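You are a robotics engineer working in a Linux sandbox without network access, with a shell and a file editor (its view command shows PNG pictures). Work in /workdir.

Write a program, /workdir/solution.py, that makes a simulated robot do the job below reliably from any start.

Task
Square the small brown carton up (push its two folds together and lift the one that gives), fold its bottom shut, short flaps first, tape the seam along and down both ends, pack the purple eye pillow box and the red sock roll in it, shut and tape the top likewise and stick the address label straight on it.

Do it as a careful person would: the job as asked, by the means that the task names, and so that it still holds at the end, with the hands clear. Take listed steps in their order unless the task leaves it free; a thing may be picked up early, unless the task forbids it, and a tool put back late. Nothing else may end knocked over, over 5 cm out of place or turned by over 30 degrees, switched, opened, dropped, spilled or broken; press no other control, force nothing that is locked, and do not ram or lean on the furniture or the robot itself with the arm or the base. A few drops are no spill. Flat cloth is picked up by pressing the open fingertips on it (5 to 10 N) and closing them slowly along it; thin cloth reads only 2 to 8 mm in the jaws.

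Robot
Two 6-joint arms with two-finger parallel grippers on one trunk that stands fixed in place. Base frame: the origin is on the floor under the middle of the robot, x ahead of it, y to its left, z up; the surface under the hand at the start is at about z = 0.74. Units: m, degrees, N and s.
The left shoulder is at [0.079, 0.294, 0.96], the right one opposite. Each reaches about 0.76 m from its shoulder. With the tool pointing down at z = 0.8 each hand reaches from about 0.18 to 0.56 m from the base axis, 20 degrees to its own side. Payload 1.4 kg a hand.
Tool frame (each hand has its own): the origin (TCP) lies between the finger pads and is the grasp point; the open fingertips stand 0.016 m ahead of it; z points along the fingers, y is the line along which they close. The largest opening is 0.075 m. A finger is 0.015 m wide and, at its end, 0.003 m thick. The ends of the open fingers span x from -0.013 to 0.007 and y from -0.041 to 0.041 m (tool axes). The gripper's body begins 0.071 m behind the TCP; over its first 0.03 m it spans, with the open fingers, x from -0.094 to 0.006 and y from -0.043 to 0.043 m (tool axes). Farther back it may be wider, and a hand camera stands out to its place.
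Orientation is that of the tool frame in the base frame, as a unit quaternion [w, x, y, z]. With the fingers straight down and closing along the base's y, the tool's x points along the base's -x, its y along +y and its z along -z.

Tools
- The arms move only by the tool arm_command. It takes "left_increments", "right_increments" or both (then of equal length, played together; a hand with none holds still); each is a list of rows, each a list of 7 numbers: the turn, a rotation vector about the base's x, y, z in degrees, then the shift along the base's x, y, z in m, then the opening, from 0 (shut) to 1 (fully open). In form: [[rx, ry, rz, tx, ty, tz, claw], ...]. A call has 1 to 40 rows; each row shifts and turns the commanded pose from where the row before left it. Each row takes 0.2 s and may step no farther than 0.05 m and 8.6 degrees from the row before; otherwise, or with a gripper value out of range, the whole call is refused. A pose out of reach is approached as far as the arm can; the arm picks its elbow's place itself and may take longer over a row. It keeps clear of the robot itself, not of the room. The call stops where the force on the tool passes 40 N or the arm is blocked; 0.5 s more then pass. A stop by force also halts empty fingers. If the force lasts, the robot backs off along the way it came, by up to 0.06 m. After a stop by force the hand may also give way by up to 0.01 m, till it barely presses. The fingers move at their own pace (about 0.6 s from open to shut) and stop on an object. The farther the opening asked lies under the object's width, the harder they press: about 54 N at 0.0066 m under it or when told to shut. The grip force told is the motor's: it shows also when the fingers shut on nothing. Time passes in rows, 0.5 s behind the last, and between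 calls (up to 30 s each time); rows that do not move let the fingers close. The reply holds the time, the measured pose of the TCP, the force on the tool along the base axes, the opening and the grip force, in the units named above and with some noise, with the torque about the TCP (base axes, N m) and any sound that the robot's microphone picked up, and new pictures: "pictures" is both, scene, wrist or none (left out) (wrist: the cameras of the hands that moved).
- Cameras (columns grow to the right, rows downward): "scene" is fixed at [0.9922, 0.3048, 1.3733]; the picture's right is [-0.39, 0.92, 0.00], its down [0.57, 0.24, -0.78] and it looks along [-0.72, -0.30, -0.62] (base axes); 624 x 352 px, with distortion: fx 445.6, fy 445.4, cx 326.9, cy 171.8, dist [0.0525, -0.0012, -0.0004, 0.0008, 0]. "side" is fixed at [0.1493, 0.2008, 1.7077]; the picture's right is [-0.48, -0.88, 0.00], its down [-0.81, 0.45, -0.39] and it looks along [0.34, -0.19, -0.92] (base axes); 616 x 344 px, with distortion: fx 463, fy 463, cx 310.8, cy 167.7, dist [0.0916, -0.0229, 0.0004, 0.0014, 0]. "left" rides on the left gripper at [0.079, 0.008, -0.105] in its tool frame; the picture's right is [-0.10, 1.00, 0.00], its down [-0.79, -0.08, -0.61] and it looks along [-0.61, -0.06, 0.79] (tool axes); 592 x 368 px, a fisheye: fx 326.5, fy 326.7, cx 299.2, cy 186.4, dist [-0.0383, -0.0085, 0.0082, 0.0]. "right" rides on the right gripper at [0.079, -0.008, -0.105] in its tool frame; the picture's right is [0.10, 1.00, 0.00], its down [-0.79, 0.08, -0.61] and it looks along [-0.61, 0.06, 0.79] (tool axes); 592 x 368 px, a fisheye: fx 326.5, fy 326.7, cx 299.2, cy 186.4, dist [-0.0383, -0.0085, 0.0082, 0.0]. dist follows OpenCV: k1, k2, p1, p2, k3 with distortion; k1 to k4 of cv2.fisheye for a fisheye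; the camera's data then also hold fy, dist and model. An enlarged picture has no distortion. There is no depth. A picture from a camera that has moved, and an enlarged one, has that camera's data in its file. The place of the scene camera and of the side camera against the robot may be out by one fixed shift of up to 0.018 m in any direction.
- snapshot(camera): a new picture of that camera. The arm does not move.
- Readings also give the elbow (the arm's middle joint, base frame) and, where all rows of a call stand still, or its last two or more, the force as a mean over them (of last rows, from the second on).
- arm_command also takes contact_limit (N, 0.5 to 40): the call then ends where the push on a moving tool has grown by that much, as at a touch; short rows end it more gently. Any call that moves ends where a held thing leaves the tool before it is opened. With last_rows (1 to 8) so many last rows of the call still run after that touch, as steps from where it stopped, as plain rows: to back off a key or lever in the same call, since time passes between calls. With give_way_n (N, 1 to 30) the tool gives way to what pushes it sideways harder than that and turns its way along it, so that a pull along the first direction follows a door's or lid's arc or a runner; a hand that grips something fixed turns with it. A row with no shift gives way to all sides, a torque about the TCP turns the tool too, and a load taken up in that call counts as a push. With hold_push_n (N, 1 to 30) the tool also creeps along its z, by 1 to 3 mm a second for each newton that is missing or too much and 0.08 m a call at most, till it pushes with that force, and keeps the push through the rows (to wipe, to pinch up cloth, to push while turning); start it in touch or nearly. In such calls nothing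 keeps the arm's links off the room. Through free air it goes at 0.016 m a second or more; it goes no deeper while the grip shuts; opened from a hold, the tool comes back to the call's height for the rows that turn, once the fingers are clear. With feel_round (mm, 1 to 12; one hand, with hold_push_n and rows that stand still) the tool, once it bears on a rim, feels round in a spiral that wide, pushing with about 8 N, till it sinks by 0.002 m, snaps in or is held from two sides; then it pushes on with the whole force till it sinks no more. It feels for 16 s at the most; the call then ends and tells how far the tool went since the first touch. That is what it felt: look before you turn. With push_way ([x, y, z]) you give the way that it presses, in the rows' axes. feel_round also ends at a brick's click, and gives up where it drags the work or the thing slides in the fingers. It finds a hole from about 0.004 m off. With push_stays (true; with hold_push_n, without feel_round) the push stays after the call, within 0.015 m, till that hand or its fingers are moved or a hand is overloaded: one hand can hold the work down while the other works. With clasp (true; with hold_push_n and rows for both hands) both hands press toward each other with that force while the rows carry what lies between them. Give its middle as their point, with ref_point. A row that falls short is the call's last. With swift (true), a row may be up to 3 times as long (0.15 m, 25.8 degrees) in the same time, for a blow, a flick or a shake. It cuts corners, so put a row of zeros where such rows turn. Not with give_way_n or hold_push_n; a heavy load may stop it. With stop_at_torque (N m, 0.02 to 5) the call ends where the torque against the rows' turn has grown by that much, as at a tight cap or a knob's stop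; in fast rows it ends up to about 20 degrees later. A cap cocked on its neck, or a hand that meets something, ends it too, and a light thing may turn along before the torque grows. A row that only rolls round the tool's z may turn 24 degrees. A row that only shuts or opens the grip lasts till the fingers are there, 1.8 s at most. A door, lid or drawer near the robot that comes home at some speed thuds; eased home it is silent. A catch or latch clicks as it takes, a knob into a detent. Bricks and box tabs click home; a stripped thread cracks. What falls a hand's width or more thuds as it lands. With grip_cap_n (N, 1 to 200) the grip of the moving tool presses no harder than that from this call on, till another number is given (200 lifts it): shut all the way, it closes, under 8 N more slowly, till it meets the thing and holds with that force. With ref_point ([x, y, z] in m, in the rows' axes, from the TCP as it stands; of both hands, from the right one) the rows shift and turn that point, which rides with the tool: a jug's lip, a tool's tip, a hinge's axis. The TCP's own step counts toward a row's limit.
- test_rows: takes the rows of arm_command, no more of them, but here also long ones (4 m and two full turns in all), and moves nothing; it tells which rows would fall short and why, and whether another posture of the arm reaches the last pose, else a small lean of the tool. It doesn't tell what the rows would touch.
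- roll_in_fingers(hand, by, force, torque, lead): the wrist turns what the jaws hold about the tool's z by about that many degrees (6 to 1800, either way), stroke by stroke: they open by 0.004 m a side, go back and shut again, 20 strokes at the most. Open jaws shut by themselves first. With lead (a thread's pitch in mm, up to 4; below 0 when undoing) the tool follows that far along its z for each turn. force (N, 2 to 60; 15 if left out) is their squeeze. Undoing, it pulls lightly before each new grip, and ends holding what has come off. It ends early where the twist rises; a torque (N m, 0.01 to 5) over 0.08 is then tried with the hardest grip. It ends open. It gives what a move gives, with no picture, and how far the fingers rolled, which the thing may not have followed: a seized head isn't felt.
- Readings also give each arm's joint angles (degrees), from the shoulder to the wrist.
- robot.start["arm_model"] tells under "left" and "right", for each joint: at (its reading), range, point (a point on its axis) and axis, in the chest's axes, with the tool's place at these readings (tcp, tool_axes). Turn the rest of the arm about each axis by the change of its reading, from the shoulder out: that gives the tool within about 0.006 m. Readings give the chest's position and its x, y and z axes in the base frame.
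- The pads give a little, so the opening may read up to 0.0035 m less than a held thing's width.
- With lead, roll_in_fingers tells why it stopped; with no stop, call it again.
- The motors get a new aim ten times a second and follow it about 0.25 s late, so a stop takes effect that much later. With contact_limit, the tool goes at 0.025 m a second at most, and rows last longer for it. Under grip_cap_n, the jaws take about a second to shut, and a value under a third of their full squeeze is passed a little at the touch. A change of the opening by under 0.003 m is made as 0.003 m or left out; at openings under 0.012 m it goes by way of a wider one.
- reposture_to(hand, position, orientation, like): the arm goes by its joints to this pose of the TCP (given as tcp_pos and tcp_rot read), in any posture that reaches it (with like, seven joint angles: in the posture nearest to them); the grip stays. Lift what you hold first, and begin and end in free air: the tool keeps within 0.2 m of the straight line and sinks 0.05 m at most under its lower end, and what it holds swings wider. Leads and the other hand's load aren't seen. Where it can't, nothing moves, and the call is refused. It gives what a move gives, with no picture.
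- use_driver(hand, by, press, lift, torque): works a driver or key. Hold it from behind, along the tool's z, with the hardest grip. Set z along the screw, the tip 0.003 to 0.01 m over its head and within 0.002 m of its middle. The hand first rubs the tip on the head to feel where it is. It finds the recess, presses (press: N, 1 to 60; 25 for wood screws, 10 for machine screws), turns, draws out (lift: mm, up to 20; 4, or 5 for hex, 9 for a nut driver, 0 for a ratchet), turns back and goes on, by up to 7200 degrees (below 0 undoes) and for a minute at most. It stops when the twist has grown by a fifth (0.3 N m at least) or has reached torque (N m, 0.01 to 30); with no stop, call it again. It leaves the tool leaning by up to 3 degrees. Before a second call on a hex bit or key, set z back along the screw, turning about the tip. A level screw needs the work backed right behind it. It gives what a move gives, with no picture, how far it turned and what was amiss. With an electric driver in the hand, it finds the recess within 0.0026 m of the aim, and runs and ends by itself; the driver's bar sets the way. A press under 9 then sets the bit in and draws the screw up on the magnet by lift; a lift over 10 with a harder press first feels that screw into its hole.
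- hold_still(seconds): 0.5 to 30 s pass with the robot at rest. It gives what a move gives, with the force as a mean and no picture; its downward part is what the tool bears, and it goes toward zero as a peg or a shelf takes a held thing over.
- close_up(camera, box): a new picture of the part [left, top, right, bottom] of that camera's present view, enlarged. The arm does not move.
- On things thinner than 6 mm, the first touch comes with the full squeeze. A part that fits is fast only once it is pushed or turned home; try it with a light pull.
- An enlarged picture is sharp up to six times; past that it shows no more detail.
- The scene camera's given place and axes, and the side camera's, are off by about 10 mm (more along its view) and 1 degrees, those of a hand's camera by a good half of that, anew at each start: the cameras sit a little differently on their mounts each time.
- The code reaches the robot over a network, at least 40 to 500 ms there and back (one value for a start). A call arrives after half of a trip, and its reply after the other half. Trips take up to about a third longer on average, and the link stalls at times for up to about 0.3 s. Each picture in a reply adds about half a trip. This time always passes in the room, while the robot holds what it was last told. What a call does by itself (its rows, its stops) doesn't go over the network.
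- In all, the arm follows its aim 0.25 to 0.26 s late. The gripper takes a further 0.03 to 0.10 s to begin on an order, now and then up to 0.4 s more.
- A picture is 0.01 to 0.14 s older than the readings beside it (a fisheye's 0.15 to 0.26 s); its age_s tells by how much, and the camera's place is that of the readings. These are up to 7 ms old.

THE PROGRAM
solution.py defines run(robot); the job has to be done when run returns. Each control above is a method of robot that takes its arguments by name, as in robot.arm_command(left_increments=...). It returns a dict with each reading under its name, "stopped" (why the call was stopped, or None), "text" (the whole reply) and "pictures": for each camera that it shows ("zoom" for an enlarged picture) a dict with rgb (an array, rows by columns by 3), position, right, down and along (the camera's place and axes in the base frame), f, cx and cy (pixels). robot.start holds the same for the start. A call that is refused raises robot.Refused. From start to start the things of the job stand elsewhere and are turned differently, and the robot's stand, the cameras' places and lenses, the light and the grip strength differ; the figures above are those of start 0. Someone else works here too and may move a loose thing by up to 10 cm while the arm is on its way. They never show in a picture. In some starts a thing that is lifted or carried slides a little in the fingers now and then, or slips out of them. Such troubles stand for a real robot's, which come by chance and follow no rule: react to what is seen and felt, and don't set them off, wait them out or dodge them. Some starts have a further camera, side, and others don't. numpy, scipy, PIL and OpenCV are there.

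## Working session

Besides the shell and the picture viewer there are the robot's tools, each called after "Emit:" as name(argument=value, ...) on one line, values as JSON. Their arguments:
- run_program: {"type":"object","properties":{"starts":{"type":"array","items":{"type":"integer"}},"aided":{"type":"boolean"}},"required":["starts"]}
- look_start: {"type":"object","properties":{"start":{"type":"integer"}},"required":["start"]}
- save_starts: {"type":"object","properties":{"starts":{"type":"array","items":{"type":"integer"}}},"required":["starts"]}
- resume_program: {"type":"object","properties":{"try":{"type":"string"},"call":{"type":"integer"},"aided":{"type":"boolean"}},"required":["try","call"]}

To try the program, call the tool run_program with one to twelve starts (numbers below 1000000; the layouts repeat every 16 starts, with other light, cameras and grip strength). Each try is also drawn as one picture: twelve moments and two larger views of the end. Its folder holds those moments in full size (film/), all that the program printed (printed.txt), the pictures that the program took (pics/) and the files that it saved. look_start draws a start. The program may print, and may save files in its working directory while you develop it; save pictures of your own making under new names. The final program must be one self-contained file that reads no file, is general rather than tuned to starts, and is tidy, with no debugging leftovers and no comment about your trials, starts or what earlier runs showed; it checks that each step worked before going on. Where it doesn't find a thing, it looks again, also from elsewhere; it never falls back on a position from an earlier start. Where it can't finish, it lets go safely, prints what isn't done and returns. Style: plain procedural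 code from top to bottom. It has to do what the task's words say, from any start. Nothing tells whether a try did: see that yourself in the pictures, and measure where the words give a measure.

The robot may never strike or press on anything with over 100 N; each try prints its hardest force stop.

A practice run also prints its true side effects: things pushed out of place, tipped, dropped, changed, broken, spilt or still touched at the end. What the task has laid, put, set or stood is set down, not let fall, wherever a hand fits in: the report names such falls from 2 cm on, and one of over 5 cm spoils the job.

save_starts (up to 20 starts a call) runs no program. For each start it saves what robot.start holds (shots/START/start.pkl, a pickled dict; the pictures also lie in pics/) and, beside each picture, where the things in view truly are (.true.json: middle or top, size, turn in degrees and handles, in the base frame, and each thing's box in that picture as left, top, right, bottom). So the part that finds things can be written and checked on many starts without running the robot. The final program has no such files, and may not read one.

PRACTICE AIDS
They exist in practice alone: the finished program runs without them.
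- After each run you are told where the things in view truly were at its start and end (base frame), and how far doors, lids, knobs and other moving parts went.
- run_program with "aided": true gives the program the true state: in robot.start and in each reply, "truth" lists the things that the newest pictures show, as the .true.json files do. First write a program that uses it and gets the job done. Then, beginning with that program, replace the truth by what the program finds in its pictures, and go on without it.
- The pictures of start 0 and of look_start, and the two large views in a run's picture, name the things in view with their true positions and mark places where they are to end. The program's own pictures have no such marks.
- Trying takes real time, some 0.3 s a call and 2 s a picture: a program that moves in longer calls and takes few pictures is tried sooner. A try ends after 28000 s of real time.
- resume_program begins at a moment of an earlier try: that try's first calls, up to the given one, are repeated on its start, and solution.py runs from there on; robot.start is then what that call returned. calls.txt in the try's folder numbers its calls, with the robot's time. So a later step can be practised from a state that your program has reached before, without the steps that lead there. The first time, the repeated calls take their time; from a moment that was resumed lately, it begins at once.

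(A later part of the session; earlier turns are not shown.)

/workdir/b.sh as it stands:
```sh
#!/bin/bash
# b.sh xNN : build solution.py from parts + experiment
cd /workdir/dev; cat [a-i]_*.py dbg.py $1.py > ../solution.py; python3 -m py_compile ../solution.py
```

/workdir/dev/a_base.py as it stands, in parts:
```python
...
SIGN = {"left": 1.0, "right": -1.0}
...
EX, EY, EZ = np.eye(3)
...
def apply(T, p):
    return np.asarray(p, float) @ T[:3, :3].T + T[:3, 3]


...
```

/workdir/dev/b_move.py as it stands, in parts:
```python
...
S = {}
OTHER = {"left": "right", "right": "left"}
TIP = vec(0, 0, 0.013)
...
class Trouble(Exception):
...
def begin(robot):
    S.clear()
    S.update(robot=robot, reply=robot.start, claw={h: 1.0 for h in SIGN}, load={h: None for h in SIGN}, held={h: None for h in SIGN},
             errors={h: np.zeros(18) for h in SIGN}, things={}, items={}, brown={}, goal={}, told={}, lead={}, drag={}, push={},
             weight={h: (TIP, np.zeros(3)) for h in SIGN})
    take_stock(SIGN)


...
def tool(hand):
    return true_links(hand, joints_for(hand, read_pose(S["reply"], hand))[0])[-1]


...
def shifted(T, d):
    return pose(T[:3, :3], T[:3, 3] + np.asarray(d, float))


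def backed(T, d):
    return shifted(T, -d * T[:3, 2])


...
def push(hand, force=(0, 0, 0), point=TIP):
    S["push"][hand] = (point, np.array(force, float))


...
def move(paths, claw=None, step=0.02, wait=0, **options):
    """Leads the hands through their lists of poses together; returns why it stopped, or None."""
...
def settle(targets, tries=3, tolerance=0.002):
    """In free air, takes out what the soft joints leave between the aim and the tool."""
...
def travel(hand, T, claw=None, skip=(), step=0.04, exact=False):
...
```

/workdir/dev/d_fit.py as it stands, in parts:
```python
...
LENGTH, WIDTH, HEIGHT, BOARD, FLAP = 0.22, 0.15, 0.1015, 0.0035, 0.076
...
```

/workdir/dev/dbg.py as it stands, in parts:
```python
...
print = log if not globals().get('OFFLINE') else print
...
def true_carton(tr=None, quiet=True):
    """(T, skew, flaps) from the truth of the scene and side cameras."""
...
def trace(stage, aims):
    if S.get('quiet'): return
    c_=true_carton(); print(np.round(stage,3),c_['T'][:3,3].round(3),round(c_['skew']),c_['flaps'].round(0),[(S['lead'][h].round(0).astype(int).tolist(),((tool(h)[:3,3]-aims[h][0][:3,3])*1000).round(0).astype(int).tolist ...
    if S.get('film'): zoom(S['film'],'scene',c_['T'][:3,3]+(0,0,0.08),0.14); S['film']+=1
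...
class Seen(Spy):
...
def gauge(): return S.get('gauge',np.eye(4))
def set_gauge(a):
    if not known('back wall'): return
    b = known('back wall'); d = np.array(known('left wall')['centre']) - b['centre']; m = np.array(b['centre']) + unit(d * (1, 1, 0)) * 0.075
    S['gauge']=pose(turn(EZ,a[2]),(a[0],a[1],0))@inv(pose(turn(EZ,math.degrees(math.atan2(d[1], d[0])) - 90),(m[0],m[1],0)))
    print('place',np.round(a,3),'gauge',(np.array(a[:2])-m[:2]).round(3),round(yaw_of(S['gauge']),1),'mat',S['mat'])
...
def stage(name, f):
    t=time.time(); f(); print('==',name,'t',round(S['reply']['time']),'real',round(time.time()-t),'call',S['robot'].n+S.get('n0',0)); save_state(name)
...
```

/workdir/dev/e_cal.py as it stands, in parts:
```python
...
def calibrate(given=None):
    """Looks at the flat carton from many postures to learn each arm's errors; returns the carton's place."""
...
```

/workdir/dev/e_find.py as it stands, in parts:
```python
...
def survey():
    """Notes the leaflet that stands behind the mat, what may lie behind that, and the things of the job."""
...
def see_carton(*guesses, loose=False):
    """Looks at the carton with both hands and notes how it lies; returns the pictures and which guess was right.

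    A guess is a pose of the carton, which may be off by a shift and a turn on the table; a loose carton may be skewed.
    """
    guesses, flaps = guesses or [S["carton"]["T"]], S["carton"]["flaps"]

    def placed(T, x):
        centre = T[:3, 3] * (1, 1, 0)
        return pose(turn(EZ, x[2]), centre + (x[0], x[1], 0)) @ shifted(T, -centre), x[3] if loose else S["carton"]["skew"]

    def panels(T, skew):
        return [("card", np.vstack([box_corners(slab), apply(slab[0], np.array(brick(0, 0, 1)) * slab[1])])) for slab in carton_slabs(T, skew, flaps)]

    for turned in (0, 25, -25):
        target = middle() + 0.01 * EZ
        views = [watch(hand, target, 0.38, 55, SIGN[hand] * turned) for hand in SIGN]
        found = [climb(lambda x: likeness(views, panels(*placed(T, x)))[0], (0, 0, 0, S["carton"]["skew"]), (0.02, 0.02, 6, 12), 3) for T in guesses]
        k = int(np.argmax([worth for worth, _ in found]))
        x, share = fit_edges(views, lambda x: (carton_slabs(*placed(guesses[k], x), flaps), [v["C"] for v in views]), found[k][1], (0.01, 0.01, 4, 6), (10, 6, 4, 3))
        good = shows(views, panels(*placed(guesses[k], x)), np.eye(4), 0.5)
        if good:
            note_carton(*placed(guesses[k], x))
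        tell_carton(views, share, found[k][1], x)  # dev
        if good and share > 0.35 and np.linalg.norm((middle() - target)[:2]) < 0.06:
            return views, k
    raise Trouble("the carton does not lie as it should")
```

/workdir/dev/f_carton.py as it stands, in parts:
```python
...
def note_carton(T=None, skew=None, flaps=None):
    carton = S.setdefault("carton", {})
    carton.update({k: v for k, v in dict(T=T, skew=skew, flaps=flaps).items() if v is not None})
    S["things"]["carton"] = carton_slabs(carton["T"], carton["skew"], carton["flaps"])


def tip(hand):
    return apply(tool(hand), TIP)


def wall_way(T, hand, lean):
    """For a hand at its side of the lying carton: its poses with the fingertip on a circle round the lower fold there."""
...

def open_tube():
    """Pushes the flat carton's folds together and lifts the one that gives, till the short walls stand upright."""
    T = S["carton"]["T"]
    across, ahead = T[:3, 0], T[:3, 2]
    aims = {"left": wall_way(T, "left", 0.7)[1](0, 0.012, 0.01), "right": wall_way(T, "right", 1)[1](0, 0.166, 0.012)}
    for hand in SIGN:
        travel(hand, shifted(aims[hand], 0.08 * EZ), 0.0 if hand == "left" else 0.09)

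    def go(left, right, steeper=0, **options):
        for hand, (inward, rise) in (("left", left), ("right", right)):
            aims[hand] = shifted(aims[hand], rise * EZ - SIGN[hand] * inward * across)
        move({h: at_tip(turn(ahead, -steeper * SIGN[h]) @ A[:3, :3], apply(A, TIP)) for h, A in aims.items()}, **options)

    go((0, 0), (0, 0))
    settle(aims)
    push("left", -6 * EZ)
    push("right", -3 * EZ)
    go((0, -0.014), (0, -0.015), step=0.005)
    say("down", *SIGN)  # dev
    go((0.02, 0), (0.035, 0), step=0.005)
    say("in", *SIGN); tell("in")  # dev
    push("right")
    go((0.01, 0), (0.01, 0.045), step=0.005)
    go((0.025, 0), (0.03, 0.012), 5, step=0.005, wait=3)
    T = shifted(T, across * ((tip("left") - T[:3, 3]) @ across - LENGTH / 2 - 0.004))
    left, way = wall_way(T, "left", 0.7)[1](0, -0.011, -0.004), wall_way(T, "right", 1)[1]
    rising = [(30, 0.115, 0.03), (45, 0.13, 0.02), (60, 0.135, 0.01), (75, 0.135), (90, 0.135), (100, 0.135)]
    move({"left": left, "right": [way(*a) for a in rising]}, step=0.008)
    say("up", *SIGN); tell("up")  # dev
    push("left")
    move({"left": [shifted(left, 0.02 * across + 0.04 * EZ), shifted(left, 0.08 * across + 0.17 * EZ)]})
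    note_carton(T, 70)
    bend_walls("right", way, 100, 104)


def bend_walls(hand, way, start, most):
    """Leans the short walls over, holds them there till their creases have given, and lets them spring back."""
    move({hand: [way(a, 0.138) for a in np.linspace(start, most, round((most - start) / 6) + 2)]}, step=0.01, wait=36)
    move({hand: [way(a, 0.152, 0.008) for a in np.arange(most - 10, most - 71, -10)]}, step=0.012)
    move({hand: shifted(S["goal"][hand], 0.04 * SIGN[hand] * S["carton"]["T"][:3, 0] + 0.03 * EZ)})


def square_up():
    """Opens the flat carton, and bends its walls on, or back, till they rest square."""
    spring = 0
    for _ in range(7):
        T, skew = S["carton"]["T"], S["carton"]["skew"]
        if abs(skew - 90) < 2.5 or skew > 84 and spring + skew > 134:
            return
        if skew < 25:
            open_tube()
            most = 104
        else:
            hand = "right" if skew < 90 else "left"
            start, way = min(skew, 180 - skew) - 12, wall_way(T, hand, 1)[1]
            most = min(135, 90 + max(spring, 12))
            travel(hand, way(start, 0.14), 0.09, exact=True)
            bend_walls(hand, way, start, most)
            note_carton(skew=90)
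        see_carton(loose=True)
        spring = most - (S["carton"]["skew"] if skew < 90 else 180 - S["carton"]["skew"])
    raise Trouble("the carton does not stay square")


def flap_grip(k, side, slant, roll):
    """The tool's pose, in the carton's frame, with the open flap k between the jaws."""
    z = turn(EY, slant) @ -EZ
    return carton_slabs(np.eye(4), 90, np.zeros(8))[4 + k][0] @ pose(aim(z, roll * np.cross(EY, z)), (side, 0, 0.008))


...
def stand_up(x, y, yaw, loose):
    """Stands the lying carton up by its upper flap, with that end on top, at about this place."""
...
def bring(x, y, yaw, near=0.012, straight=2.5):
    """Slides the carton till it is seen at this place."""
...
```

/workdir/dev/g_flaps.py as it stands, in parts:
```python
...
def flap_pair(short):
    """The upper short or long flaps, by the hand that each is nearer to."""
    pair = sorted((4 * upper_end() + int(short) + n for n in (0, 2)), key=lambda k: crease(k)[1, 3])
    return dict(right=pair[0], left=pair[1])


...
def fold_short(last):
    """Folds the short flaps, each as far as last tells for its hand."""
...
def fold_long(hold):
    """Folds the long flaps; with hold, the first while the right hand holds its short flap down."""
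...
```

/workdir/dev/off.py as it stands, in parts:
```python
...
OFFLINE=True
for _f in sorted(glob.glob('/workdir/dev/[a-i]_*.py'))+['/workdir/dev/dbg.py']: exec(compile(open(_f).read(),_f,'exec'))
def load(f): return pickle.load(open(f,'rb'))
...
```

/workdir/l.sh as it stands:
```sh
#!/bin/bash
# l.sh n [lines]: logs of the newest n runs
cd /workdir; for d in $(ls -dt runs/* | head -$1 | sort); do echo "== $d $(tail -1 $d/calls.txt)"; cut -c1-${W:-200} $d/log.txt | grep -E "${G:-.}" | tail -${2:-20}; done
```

```bash
cd /workdir && python3 - <<'E'
p='dev/f_carton.py'; s=open(p).read()
a=s.index('def open_tube():'); b=s.index('def bend_walls')
s=s[:a]+'''def open_tube():
    """Pushes the flat carton's folds together and lifts the one that gives, till the short walls stand upright."""
    T = S["carton"]["T"]
    across = T[:3, 0]
    aims = {"left": wall_way(T, "left", 0.7)[1](0, 0.011, 0.01), "right": wall_way(T, "right", 1)[1](0, 0.164, 0.012)}
    for hand in SIGN:
        travel(hand, shifted(aims[hand], 0.08 * EZ), 0.0 if hand == "left" else 0.09)
    move(aims)
    settle(aims)
    push("left", -5 * EZ)
    push("right", -2 * EZ)
    move({hand: shifted(A, -0.013 * EZ) for hand, A in aims.items()}, step=0.005)
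    aims = {hand: shifted(A, (tool(hand) - A)[2, 3] * EZ) for hand, A in aims.items()}
    for inward, rise, force in ((0, 0.001, 0), (0.025, 0.001, 0), (0.028, 0.002, 5), (0.03, 0.02, 9), (0.035, 0.045, 12), (0.045, 0.06, 14)):
        push("left", -5 * EZ - force * across)
        push("right", force * across)
        move({"left": aims["left"], "right": shifted(aims["right"], inward * across + rise * EZ)}, step=0.005, wait=1)
        folds(force)  # dev
    T = shifted(T, across * ((tip("left") - T[:3, 3]) @ across - LENGTH / 2 - 0.004))
    way = wall_way(T, "right", 1)[1]
    for angle, force in ((45, 9), (60, 6), (75, 4), (90, 3), (100, 2)):
        push("left", -5 * EZ - force * across)
        push("right", force * across)
        move({"left": shifted(aims["left"], across * ((tip("left") - apply(aims["left"], TIP)) @ across)), "right": way(angle, 0.138)}, step=0.008)
        folds(angle)  # dev
    push("left")
    push("right")
    move({"left": [shifted(S["goal"]["left"], out * across + up * EZ) for out, up in ((0.01, 0.04), (0.07, 0.16))]})
    note_carton(T, 70)
    bend_walls("right", way, 100, 104)


'''+s[b:]
open(p,'w').write(s)
open('dev/dbg.py','a').write('''
def folds(tag):
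    c=true_carton(); T=gauge()@c['T']; a=math.radians(c['skew']); lf=apply(T,(0.11,-0.075,0)); rf=apply(T,(-0.11-0.15*math.cos(a),-0.075+0.15*math.sin(a),0)); A=np.array([T[:3,0]*(1,1,0),EZ])
    print(tag,'sk',round(c['skew']),'lift',round(math.degrees(math.asin(-T[2,0]))),'lf',(lf*1000).round().astype(int)[1:],'L',(A@(tip('left')-lf)*1000).round().astype(int),'R',(A@(tip('right')-rf)*1000).round().astype(int),[(A@S['reply'][h+'_wrist_force']).round().astype(int).tolist() for h in SIGN])
''')
E
./b.sh x46
```

```text
(no output)
```

Emit:
resume_program(try="074_start32", call=79, aided=true)

```text
start 32: the program ran to its end; ended at 229 s after 60 calls; force stops 0; side effects: none; picture: runs/076_start32/film.png
truly, at the start (base frame, m): small brown carton middle [0.44, 0.015, 0.742], turned -90.0 degrees; purple eye pillow box middle [0.338, 0.28, 0.758], turned -84.0 degrees; small brown carton inside top [0.395, 0.015, 0.818], turned -90.0 degrees; red sock roll middle [0.37, -0.32, 0.76], turned -86.0 degrees; address label middle [0.52, 0.305, 0.815], turned -90.0 degrees; small brown carton back bottom flap middle [0.351, -0.135, 0.751], turned to 0.0 degrees (shut 90.0, open 0.0); small brown carton back wall middle [0.44, -0.135, 0.751], turned to 178.0 degrees (shut 90.0, open 0.0); small brown carton front bottom flap middle [0.351, 0.015, 0.742], turned to 0.0 degrees (shut 90.0, open 0.0); small brown carton left bottom flap middle [0.355, 0.05, 0.748], turned to 0.0 degrees (shut 90.0, open 0.0); small brown carton left wall middle [0.44, 0.05, 0.748], turned to 2.0 degrees (shut 90.0, open 0.0); small brown carton back top flap middle [0.529, -0.135, 0.751], turned to 0.0 degrees (shut 90.0, open 0.0); small brown carton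 front top flap middle [0.529, 0.015, 0.742], turned to 0.0 degrees (shut 90.0, open 0.0); small brown carton left top flap middle [0.525, 0.05, 0.748], turned to 0.0 degrees (shut 90.0, open 0.0); label feeder middle [0.546, 0.305, 0.777], turned -90.0 degrees; red tape gun middle [0.458, -0.448, 0.769], turned 5.0 degrees; carton leaflet middle [0.724, 0.02, 0.873], turned -90.0 degrees
truly, at the end (base frame, m): small brown carton middle [0.353, 0.261, 0.742], turned -80.0 degrees; purple eye pillow box middle [0.316, 0.394, 0.758], turned -80.0 degrees; small brown carton inside top [0.309, 0.253, 0.818], turned -80.0 degrees; red sock roll middle [0.37, -0.32, 0.76], turned -86.0 degrees; address label middle [0.521, 0.305, 0.829], turned -90.0 degrees; small brown carton back bottom flap middle [0.287, 0.129, 0.837], turned to 0.0 degrees (shut 90.0, open 0.0); small brown carton back wall middle [0.374, 0.145, 0.837], turned to 142.4 degrees (shut 90.0, open 0.0); small brown carton left bottom flap middle [0.26, 0.297, 0.791], turned to 0.0 degrees (shut 90.0, open 0.0); small brown carton right bottom flap middle [0.3, 0.079, 0.788], turned to 0.0 degrees (shut 90.0, open 0.0); small brown carton left wall middle [0.344, 0.312, 0.791], turned to 37.6 degrees (shut 90.0, open 0.0); small brown carton front bottom flap middle [0.266, 0.246, 0.742], turned to 0.0 degrees (shut 90.0, open 0.0); small brown carton back top flap middle [0.462, 0.16, 0.837], turned to 0.0 degrees (shut 90.0, open 0.0); small brown carton left top flap middle [0.428, 0.327, 0.79], turned to 1.4 degrees (shut 90.0, open 0.0); small brown carton right top flap middle [0.467, 0.109, 0.788], turned to 0.0 degrees (shut 90.0, open 0.0); small brown carton front top flap middle [0.441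, 0.277, 0.742], turned to 0.0 degrees (shut 90.0, open 0.0); label feeder middle [0.546, 0.305, 0.777], turned -90.0 degrees
truly, parts that move: small brown carton back bottom flap turns from 90 (shut) to 0 (open) degrees: 0 at the start, 0 to 0 on the way, 0 at the end; small brown carton back wall turns from 90 (shut) to 0 (open) degrees: 178 at the start, 75.8 to 178 on the way, 142.4 at the end; small brown carton front bottom flap turns from 90 (shut) to 0 (open) degrees: 0 at the start, 0 to 0 on the way, 0 at the end; small brown carton left bottom flap turns from 90 (shut) to 0 (open) degrees: 0 at the start, 0 to 0 on the way, 0 at the end; small brown carton left wall turns from 90 (shut) to 0 (open) degrees: 2 at the start, 2 to 104.2 on the way, 37.6 at the end; small brown carton back top flap turns from 90 (shut) to 0 (open) degrees: 0 at the start, 0 to 0 on the way, 0 at the end; small brown carton front top flap turns from 90 (shut) to 0 (open) degrees: 0 at the start, 0 to 0 on the way, 0 at the end; small brown carton left top flap turns from 90 (shut) to 0 (open) degrees: 0 at the start, 0 to 2.3 on the way, 1.4 at the end
```

```bash
cd /workdir && W=220 ./l.sh 1 30
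```

```text
== runs/076_start32 139 229.1 s snapshot
0 sk 2 lift 0 lf [120 744] L [20 -5] R [-10  -2] [[3, 11], [0, 0]]
0 sk 2 lift 0 lf [130 744] L [11 -5] R [-3 -3] [[2, 11], [-6, 1]]
5 sk 2 lift 0 lf [138 745] L [ 0 -5] R [-1 -2] [[8, 7], [-10, 0]]
9 sk 2 lift 2 lf [138 744] L [-1 -4] R [ 1 -2] [[11, 8], [-12, -2]]
12 sk 18 lift 0 lf [138 745] L [-1 -5] R [ 2 -1] [[16, 6], [-13, 1]]
14 sk 42 lift 0 lf [139 745] L [-2 -4] R [-1 -7] [[16, 6], [-11, 6]]
45 sk 61 lift -1 lf [138 745] L [ 0 -6] R [-2 -3] [[8, 8], [-9, 5]]
60 sk 71 lift 0 lf [137 746] L [ 2 -7] R [-2 -3] [[5, 10], [-6, 4]]
75 sk 82 lift -1 lf [138 746] L [ 2 -8] R [-3 -2] [[2, 6], [-5, 4]]
90 sk 95 lift -1 lf [137 747] L [ 2 -9] R [-3 -2] [[3, 8], [-4, 2]]
100 sk 102 lift -1 lf [137 747] L [ 4 -8] R [-2 -2] [[2, 6], [-4, 3]]
3 see t 196 mid [0.403 0.01  0.805] hd 17.4 sk 54.6 sh 0.87 0.97/0.86 d [-10  22] -4.1 | off [-2  0  0] 0.3 sk 54 [0 0 0 0 0 1 0 0]
4 see t 224 mid [0.344 0.168 0.813] hd 30.4 sk 111.7 sh 0.13 0.64/0.71 d [-32  93] 13.0 | off [   8 -116    0] 20.2 sk 38 [0 0 0 0 0 1 0 0]
5 see t 229 mid [0.327 0.127 0.804] hd 6.4 sk 125.9 sh 0.36 0.76/0.87 d [-58  32] -11.0 | off [ -18 -177    0] 3.8 sk 38 [0 0 0 0 0 1 0 0]
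== square t 229 real 106 call 139
stand up -0.72 left (-30, 1, -0.035, 34) [ 0.425  -0.125   0.8668]
TROUBLE no hand can stand the carton up [('stage', 2233), ('<lambda>', 2248), ('stand_up', 1421)]
```

```bash
cd /workdir && python3 - <<'E'
p='dev/f_carton.py'; s=open(p).read()
a=s.index('def open_tube():'); b=s.index('def flap_grip')
s=s[:a]+'''def bend_walls(most):
    """Pushes the carton's two outer folds together and lifts the one that gives, till the short walls lean over by most.

    One hand stands on the table behind the lower fold; the other has the upper fold between its fingertips.
    """
    T, skew = S["carton"]["T"], S["carton"]["skew"]
    hand, angle = ("right", skew) if skew < 90 else ("left", 180 - skew)
    stop, inward, flat = OTHER[hand], -SIGN[hand] * T[:3, 0], skew < 10
    way = wall_way(T, hand, 1)[1]
    aims = {stop: wall_way(T, stop, 0.7)[1](0, 0.011, 0.01), hand: way(0, 0.164, 0.012) if flat else backed(way(angle, 0.151), 0.022)}
    travel(stop, shifted(aims[stop], 0.08 * EZ + 0.015 * inward), 0.0)
    travel(hand, shifted(aims[hand], 0.05 * EZ - 0.015 * inward), 0.09 if flat else 0.25)
    move(aims)
    settle(aims)
    push(stop, -5 * EZ)
    push(hand, -2 * EZ * flat)
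    move({stop: shifted(aims[stop], -0.013 * EZ), hand: shifted(aims[hand], -0.013 * EZ) if flat else way(angle, 0.146)}, step=0.005)
    aims = {h: shifted(A, (tool(h) - A)[2, 3] * EZ) for h, A in aims.items()}

    def squeeze(force, target, step):
        push(stop, -5 * EZ - force * inward)
        push(hand, force * inward)
        move({stop: aims[stop], hand: target}, step=step, wait=1)
        folds(force)  # dev

    if flat:
        for far, rise, force in ((0, 0.001, 0), (0.025, 0.001, 0), (0.028, 0.002, 5), (0.03, 0.02, 9), (0.035, 0.045, 12), (0.045, 0.06, 14)):
            squeeze(force, shifted(aims[hand], far * inward + rise * EZ), 0.005)
    else:
        squeeze(3, shifted(way(angle, 0.146), 0.012 * inward), 0.005)
    T = shifted(T, inward * ((tip(stop) - T[:3, 3]) @ inward - LENGTH / 2 - 0.003))
    way = wall_way(T, hand, 1)[1]
    for a in np.linspace(45 if flat else angle + 8, 98, 5):
        squeeze(np.interp(a, (30, 60, 100), (12, 6, 2)), way(a, 0.138), 0.008)
    push(stop)
    push(hand, -2.5 * EZ * (not flat))
    move({stop: [shifted(aims[stop], out * inward + up * EZ) for out, up in ((0.01, 0.04), (0.09, 0.17))], hand: S["goal"][hand]})
    move({hand: [way(a, 0.138) for a in np.linspace(98, most, round((most - 98) / 6) + 2)]}, step=0.01, wait=36)
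    folds(most)  # dev
    push(hand)
    move({hand: [way(a, 0.152, 0.008) for a in np.arange(most - 10, most - 71, -10)]}, step=0.012)
    move({hand: shifted(S["goal"][hand], 0.03 * EZ - 0.04 * inward)})
    note_carton(T, 70 if flat else 90)


def square_up():
    """Opens the flat carton, and bends its walls on, or back, till they rest square."""
    most, hand = 104, "right"
    for k in range(7):
        skew = S["carton"]["skew"]
        if abs(skew - 90) < 2.5 + k / 2:
            return
        if skew > 10 and k:
            spring = most - (skew if hand == "right" else 180 - skew)
            most = float(np.clip(90 + spring, 100, 146))
        hand = "right" if skew < 90 else "left"
        bend_walls(most)
        see_carton(loose=True)
    raise Trouble("the carton does not stay square")


'''+s[b:]
open(p,'w').write(s)
p='dev/e_find.py'; s=open(p).read()
s=s.replace("share > 0.35","share > 0.5")
open(p,'w').write(s)
E
./b.sh x46
```

```text
(no output)
```

Emit:
resume_program(try="074_start32", call=79, aided=true)

```text
start 32: the program ran to its end; ended at 277 s after 98 calls; force stops 0; side effects: none; picture: runs/077_start32/film.png
truly, at the start (base frame, m): small brown carton middle [0.44, 0.015, 0.742], turned -90.0 degrees; purple eye pillow box middle [0.338, 0.28, 0.758], turned -84.0 degrees; small brown carton inside top [0.395, 0.015, 0.818], turned -90.0 degrees; red sock roll middle [0.37, -0.32, 0.76], turned -86.0 degrees; address label middle [0.52, 0.305, 0.815], turned -90.0 degrees; small brown carton back bottom flap middle [0.351, -0.135, 0.751], turned to 0.0 degrees (shut 90.0, open 0.0); small brown carton back wall middle [0.44, -0.135, 0.751], turned to 178.0 degrees (shut 90.0, open 0.0); small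 brown carton front bottom flap middle [0.351, 0.015, 0.742], turned to 0.0 degrees (shut 90.0, open 0.0); small brown carton left bottom flap middle [0.355, 0.05, 0.748], turned to 0.0 degrees (shut 90.0, open 0.0); small brown carton left wall middle [0.44, 0.05, 0.748], turned to 2.0 degrees (shut 90.0, open 0.0); small brown carton back top flap middle [0.529, -0.135, 0.751], turned to 0.0 degrees (shut 90.0, open 0.0); small brown carton front top flap middle [0.529, 0.015, 0.742], turned to 0.0 degrees (shut 90.0, open 0.0); small brown carton left top flap middle [0.525, 0.05, 0.748], turned to 0.0 degrees (shut 90.0, open 0.0); label feeder middle [0.546, 0.305, 0.777], turned -90.0 degrees; red tape gun middle [0.458, -0.448, 0.769], turned 5.0 degrees; carton leaflet middle [0.724, 0.02, 0.873], turned -90.0 degrees
truly, at the end (base frame, m): small brown carton middle [0.367, -0.168, 0.866], turned -47.0 degrees; purple eye pillow box middle [0.338, 0.28, 0.758], turned -84.0 degrees; small brown carton inside top [0.424, -0.116, 0.911], turned -47.0 degrees; red sock roll middle [0.37, -0.32, 0.76], turned -86.0 degrees; address label middle [0.52, 0.305, 0.815], turned -90.0 degrees; small brown carton left bottom flap middle [0.351, -0.036, 0.951], turned to 0.0 degrees (shut 90.0, open 0.0); small brown carton front bottom flap middle [0.367, -0.168, 0.955], turned to 0.0 degrees (shut 90.0, open 0.0); small brown carton left wall middle [0.351, -0.036, 0.866], turned to 86.8 degrees (shut 90.0, open 0.0); small brown carton back bottom flap middle [0.485, -0.07, 0.955], turned to 0.4 degrees (shut 90.0, open 0.0); small brown carton right bottom flap middle [0.502, -0.201, 0.951], turned to 0.0 degrees (shut 90.0, open 0.0); small brown carton back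 wall middle [0.486, -0.07, 0.866], turned to 93.2 degrees (shut 90.0, open 0.0); small brown carton left top flap middle [0.351, -0.037, 0.782], turned to 1.3 degrees (shut 90.0, open 0.0); small brown carton right wall middle [0.502, -0.201, 0.866], turned to 86.8 degrees (shut 90.0, open 0.0); small brown carton front top flap middle [0.368, -0.167, 0.778], turned to 1.5 degrees (shut 90.0, open 0.0); small brown carton back top flap middle [0.486, -0.07, 0.778], turned to -0.0 degrees (shut 90.0, open 0.0); small brown carton right top flap middle [0.502, -0.201, 0.782], turned to 0.0 degrees (shut 90.0, open 0.0)
truly, parts that move: small brown carton back bottom flap turns from 90 (shut) to 0 (open) degrees: 0 at the start, -0.5 to 0.4 on the way, 0.4 at the end; small brown carton back wall turns from 90 (shut) to 0 (open) degrees: 178 at the start, 45 to 178 on the way, 93.2 at the end; small brown carton front bottom flap turns from 90 (shut) to 0 (open) degrees: 0 at the start, 0 to 0 on the way, 0 at the end; small brown carton left bottom flap turns from 90 (shut) to 0 (open) degrees: 0 at the start, 0 to 0 on the way, 0 at the end; small brown carton left wall turns from 90 (shut) to 0 (open) degrees: 2 at the start, 2 to 135 on the way, 86.8 at the end; small brown carton back top flap turns from 90 (shut) to 0 (open) degrees: 0 at the start, 0 to 0 on the way, -0 at the end; small brown carton front top flap turns from 90 (shut) to 0 (open) degrees: 0 at the start, 0 to 2.8 on the way, 1.5 at the end; small brown carton left top flap turns from 90 (shut) to 0 (open) degrees: 0 at the start, 0 to 1.5 on the way, 1.3 at the end
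```

```bash
cd /workdir && W=220 ./l.sh 1 18
```

```text
== runs/077_start32 177 276.4 s snapshot
6.35 sk 69 lift 0 lf [137 745] L [ 1 -6] R [-2 -3] [[8, 10], [-7, 5]]
4.85 sk 80 lift -1 lf [137 746] L [ 2 -7] R [-3 -3] [[7, 12], [-5, 2]]
3.525 sk 90 lift -1 lf [137 746] L [ 2 -7] R [-3 -2] [[6, 10], [-4, 3]]
2.1999999999999997 sk 101 lift -1 lf [136 747] L [ 3 -9] R [-3 -2] [[5, 10], [-3, 3]]
104 sk 105 lift 0 lf [137 744] L [ 89 160] R [-4 -2] [[0, -2], [-2, 3]]
3 see t 198 mid [0.406 0.006 0.806] hd 18.0 sk 55.8 sh 0.83 0.97/0.86 d [-8 16] -3.5 | off [-2  0  0] 0.4 sk 55 [0 0 0 0 0 1 0 0]
3 sk 55 lift 0 lf [164 744] L [ 2 -5] R [10 -2] [[6, 8], [-2, 0]]
5.622166356461304 sk 71 lift 0 lf [163 744] L [ 2 -5] R [ 7 -3] [[8, 6], [-3, 1]]
4.766624767345978 sk 78 lift 0 lf [163 745] L [ 3 -5] R [ 6 -4] [[7, 8], [-3, 3]]
3.9110831782306517 sk 86 lift 0 lf [163 745] L [ 3 -6] R [ 4 -3] [[6, 8], [-3, 2]]
3.0555415891153257 sk 93 lift 0 lf [163 745] L [ 3 -6] R [ 3 -3] [[4, 8], [-3, 2]]
2.1999999999999997 sk 100 lift -1 lf [163 746] L [ 4 -7] R [ 2 -3] [[4, 9], [-3, 2]]
138.22166356461304 sk 135 lift 0 lf [165 743] L [ 87 166] R [-9 -6] [[0, -2], [-4, 7]]
4 see t 247 mid [0.386 0.068 0.818] hd 16.9 sk 90.8 sh 0.87 0.97/0.90 d [-3 10] -1.1 | off [-1 -1  0] 0.1 sk 92 [0 0 0 0 0 1 0 0]
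== square t 247 real 131 call 165
stand up 0.25 left (-30, 1, -0.035, 34) [ 0.425  -0.125   0.8668]
5 see t 276 mid [ 0.418 -0.122  0.867] hd 43.1 sk 86.6 sh 0.77 0.93/0.90 d [-10   7] 1.1 | off [-6 -1  0] 0.5 sk 87 [0 0 0 0 2 1 0 0]
== stood t 276 real 36 call 177
```

```bash
cd /workdir && sed -i '/folds(force)  # dev/d' dev/f_carton.py
cat dev/g_flaps.py
```

```text
# ---------------------------------------------------------------- folding flaps

def upper_end():
    return int(S["carton"]["T"][2, 2] > 0)


def crease(k):
    """The frame of an upper flap's crease: x along it, y into the carton, z up."""
    F = carton_slabs(S["carton"]["T"], S["carton"]["skew"], np.zeros(8))[4 + k][0]
    inward = F[:3, 1] * np.sign((S["carton"]["T"][:3, 3] - F[:3, 3]) @ F[:3, 1])
    return pose(np.column_stack([np.cross(inward, F[:3, 2]), inward, F[:3, 2]]), apply(F, (0, 0, -FLAP / 2)))


def on_flap(angle, out, along, over):
    """A point over a flap's outer face, in its crease's frame."""
    return turn(EX, -angle) @ vec(along, -BOARD / 2 - over, out)


def flap_pair(short):
    """The upper short or long flaps, by the hand that each is nearer to."""
    pair = sorted((4 * upper_end() + int(short) + n for n in (0, 2)), key=lambda k: crease(k)[1, 3])
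    return dict(right=pair[0], left=pair[1])


def scene_with(ks, angle):
    flaps = np.array(S["carton"]["flaps"], float)
    flaps[list(ks)] = angle
    return carton_slabs(S["carton"]["T"], S["carton"]["skew"], flaps)


def shell_room(T, claw, slabs):
    """How far the hand, but for its fingers' ends, keeps from the slabs."""
    shell = hand_balls(0.075 * claw)
    shell = shell[shell[:, 2] < -0.015]
    return room(np.c_[apply(T, shell[:, :3]), shell[:, 3]], slabs)


def apart(a, b):
    return (np.linalg.norm(a[:, None, :3] - b[None, :, :3], axis=2) - a[:, None, 3] - b[None, :, 3]).min()


def best_pair(options, stages):
    """Of each hand's (rating, way), the two ways that are best together and keep the arms apart at these stages."""
    found = {hand: sorted(o, key=lambda f: -f[0])[:40] for hand, o in options.items()}
    balls = {hand: [[arm_balls(hand, joints(hand, way(s)[0])[0]) for s in stages] for _, way in found[hand]] for hand in SIGN}
    best = (-0.3, None)
    for (i, (a, left)), (j, (b, right)) in itertools.product(enumerate(found["left"]), enumerate(found["right"])):
        if min(a, b) + 0.1 * (a + b) > best[0]:
            between_arms = min(apart(p, q) for p, q in zip(balls["left"][i], balls["right"][j]))
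            best = max(best, (min(a, b, between_arms / 0.025) + 0.1 * (a + b), dict(left=left, right=right)), key=lambda o: o[0])
    S["rated"] = best[0]
    if best[1] is None:
        raise Trouble("the hands cannot reach the flaps")
    return best[1]


def short_ways(hand, k, last):
    """Ways for the open hand to fold a short flap with one finger and then squeeze it towards its wall."""
    C, ways, angles = crease(k), [], (0, 45, 90, max(last, 120))
    others = [slab for n, slab in enumerate(S["things"]["carton"]) if n in (0, 2) or n >= 4 and n % 2 == 0]
    for roll, along, lean, first, final in itertools.product((1, -1), np.arange(-0.045, 0.046, 0.015), range(-30, 31, 10), (-15, 0, 20, 40), (0, 12)):
        def way(angle, over=0.0, how=(roll, along, lean, first, final)):
            roll, along, lean, first, final = how
            p = on_flap(angle, 0.05, along, over + 0.002)
            R = turn(EX, np.interp(angle, (0, 110), (first, final))) @ turn(EY, lean) @ aim(-EZ, roll * EX)
            width = min(0.075, p[1] + 0.003 + over + max(0, 130 - angle) * 0.0008)
            return C @ at_tip(R, p, (0, -roll * (width / 2 + 0.0015), 0.014)), width / 0.075
        if min(joints(hand, way(a)[0])[1] for a in angles[::3]) > 5:
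            free = min(shell_room(*way(a), others) for a in angles[2:])
            if free > -0.004:
                rating = min(ease(hand, [way(a)[0] for a in angles], ("carton", "arm")), (free + 0.005) / 0.01)
                ways.append((rating - abs(first) / 300 - abs(lean) / 300 - final / 60, way))
    return ways


def long_ways(hand, k, pair, along):
    """Ways for the shut fingers to fold a long flap, touching it at this place along the seam."""
    C, ways, angles = crease(k), [], (0, 30, 60, 90)
    along *= C[:3, 0] @ seam()[:3, 0]
    scenes = [scene_with(pair.values(), a) for a in angles]
    for roll, lean, first in itertools.product(range(0, 360, 30), range(-45, 46, 15), (10, 25, 40, 55)):
        def way(angle, over=0.0, how=(roll, lean, first)):
            roll, lean, first = how
            R = turn(EX, first - angle / 90 * np.clip(first - 20, 0, 20)) @ turn(EY, lean) @ turn(EZ, roll) @ aim(-EZ, EX)
            return C @ at_tip(R, on_flap(angle, 0.048, along, over + 0.004)), 0.0
        if min(joints(hand, way(a)[0])[1] for a in angles[::3]) > 8:
            free = min(shell_room(*way(a), scene) for a, scene in zip(angles, scenes))
            if free > 0.001:
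                ways.append((min(ease(hand, [way(a)[0] for a in angles], ("carton", "arm")), free / 0.012) - abs(lean) / 200, way))
    return ways


def hold_way(folding):
    """A way for the right hand to come down astride its long flap, one finger on the short flap and one behind the wall."""
    F, best = seam(), (-0.3, None)
    left = np.vstack([arm_balls("left", joints("left", folding(a)[0])[0]) for a in (0, 45, 90)])
    for roll, lean in itertools.product((1, -1), (2, 6, 10, 14)):
        def way(rise, slack=0.0, how=(roll, lean)):
            R = turn(EX, -how[1]) @ aim(-EZ, how[0] * EX) @ turn(EY, -5)
            inner = vec(-0.055, WIDTH / 2 + BOARD - 0.044 - slack, rise - 0.005)
            return F @ at_tip(R, inner, vec(0, how[0] * (0.0225 + slack), 0.016)), (0.045 + 2 * slack) / 0.075
        rating = min(ease("right", [way(rise)[0] for rise in (0, 0.095)], ("carton", "arm")),
                     apart(left, arm_balls("right", joints("right", way(0)[0])[0])) / 0.025)
        best = max(best, (rating - lean / 100, way), key=lambda b: b[0])
    S["rated"] = best[0]
    return best


def follow(ways, stages, gain=0.9, **options):
    """Leads the hands through stages of their ways, with the aims running ahead by what the soft joints trail."""
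    for stage in stages:
        aims = {h: way(*np.atleast_1d(stage)) for h, way in ways.items()}
        mend(ways, gain)
        move({h: a[0] for h, a in aims.items()}, {h: a[1] for h, a in aims.items()}, step=0.008, **options)
        trace(stage, aims)


def come_to(ways, *stage):
    for hand, way in ways.items():
        travel(hand, *way(*stage))
    settle({hand: way(*stage)[0] for hand, way in ways.items()})


def fold_short(last):
    """Folds the short flaps, each as far as last tells for its hand."""
    pair = flap_pair(True)
    S["claw"].update(left=1.0, right=1.0)
    ways = best_pair({h: short_ways(h, k, last[h]) for h, k in pair.items()}, (45, 90, 120))
    ways = {h: lambda angle, over=0.0, way=way, h=h: way(min(angle, last[h]), over) for h, way in ways.items()}
    come_to(ways, 0, 0.022)
    most = max(last.values())
    follow(ways, np.linspace(0, most, round(most / 9)))
    follow(ways, [most], wait=15)
    relax(ways)
    for angle in (130, 105, 80):
        move({h: way(angle, 0.004)[0] for h, way in ways.items()}, {h: way(angle, 0.004)[1] for h, way in ways.items()})
    move({h: way(60, 0.02)[0] for h, way in ways.items()})


def fold_long(hold):
    """Folds the long flaps; with hold, the first while the right hand holds its short flap down."""
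    pair, stages = flap_pair(False), list(range(0, 91, 9)) + [90]
    S["claw"].update(left=0.0, right=0.0)
    ways = best_pair({h: long_ways(h, k, pair, -0.045 * hold) for h, k in pair.items()}, (45, 90))
    if hold:
        holding = {"right": hold_way(ways["left"])[1]}
        come_to(holding, 0.098, 0.008)
        follow(holding, [(rise, 0.008) for rise in (0.07, 0.045, 0.025, 0.012, 0.005)] + [(0, 0.004), (0, 0)])
        come_to({"left": ways["left"]}, 0, 0.02)
        follow({"left": ways["left"]}, stages)
        S["carton"]["flaps"][[flap_pair(True)["right"], pair["left"]]] = 90
        note_carton()
        relax(holding)
        follow(holding, [(0.005, 0.008), (0.05, 0.008), (0.098, 0.008)], 0)
        come_to({"right": ways["right"]}, 0, 0.02)
        relax(["left"])
        for force in (8, 16):
            push("left", -force * EZ)
            move({"left": ways["left"](90)[0]})
            mend(["left"], 0.5)
        for angle in stages:
            push("left", -16 * EZ + seam()[:3, 1] * np.interp(angle, (0, 25, 50, 90), (0, 3, 3, 0)))
            mend(["right"], 0.9)
            aims = dict(left=ways["left"](90), right=ways["right"](angle))
            move({hand: T for hand, (T, _) in aims.items()}, step=0.008)
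            trace(angle, aims)
        push("left")
        move({"left": ways["left"](90)[0]})
    else:
        come_to(ways, 0, 0.02)
        follow(ways, stages)
    relax(ways)
    move({h: way(70, 0.005)[0] for h, way in ways.items()})
    move({h: way(40, 0.02)[0] for h, way in ways.items()})
```

```bash
cd /workdir && python3 - <<'E'
p='dev/f_carton.py'; s=open(p).read()
s=s.replace('''    most, hand = 104, "right"
    for k in range(7):
        skew = S["carton"]["skew"]
        if abs(skew - 90) < 2.5 + k / 2:
            return
        if skew > 10 and k:
            spring = most - (skew if hand == "right" else 180 - skew)
            most = float(np.clip(90 + spring, 100, 146))
        hand = "right" if skew < 90 else "left"
        bend_walls(most)
        see_carton(loose=True)
''','''    most = 104
    for k in range(7):
        onward = S["carton"]["skew"] < 90
        bend_walls(most)
        see_carton(loose=True)
        skew = S["carton"]["skew"]
        if skew > 10:
            S["spring"] = most - (skew if onward else 180 - skew)
            most = float(np.clip(90 + S["spring"], 100, 146))
        if abs(skew - 90) < 3 + k / 2:
            return
''')
open(p,'w').write(s)
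p='dev/g_flaps.py'; s=open(p).read()
s=s.replace("        trace(stage, aims)\n","").replace("            trace(angle, aims)\n","")
open(p,'w').write(s)
E
cat > dev/x47.py <<'E'
def shorts():
    last=float(np.clip(92+1.25*S['spring'],105,152)); print('spring',S['spring'],'last',last)
    fold_short(dict(left=last,right=last)); print('rated',S['rated'])
    S['carton']['flaps'][list(flap_pair(True).values())]=90; note_carton(); see_carton(loose=True)
def longs():
    fold_long(False); print('rated',S['rated'])
    S['carton']['flaps'][list(flap_pair(False).values())]=90-S['spring']; note_carton(); see_carton(loose=True)
@guarded
def run(robot):
    begin(Seen(robot))
    set_gauge(calibrate()); survey()
    stage('planned',plan_bench)
    stage('cleared',clear_bench)
    stage('flat',lambda:(see_carton(),bring(*S['places']['flat'])))
    stage('square',square_up)
    stage('stood',lambda:stand_up(*S['places']['bottom'],loose=True))
    stage('short',shorts)
    stage('long',longs)
E
./b.sh x47
```

```text
(no output)
```

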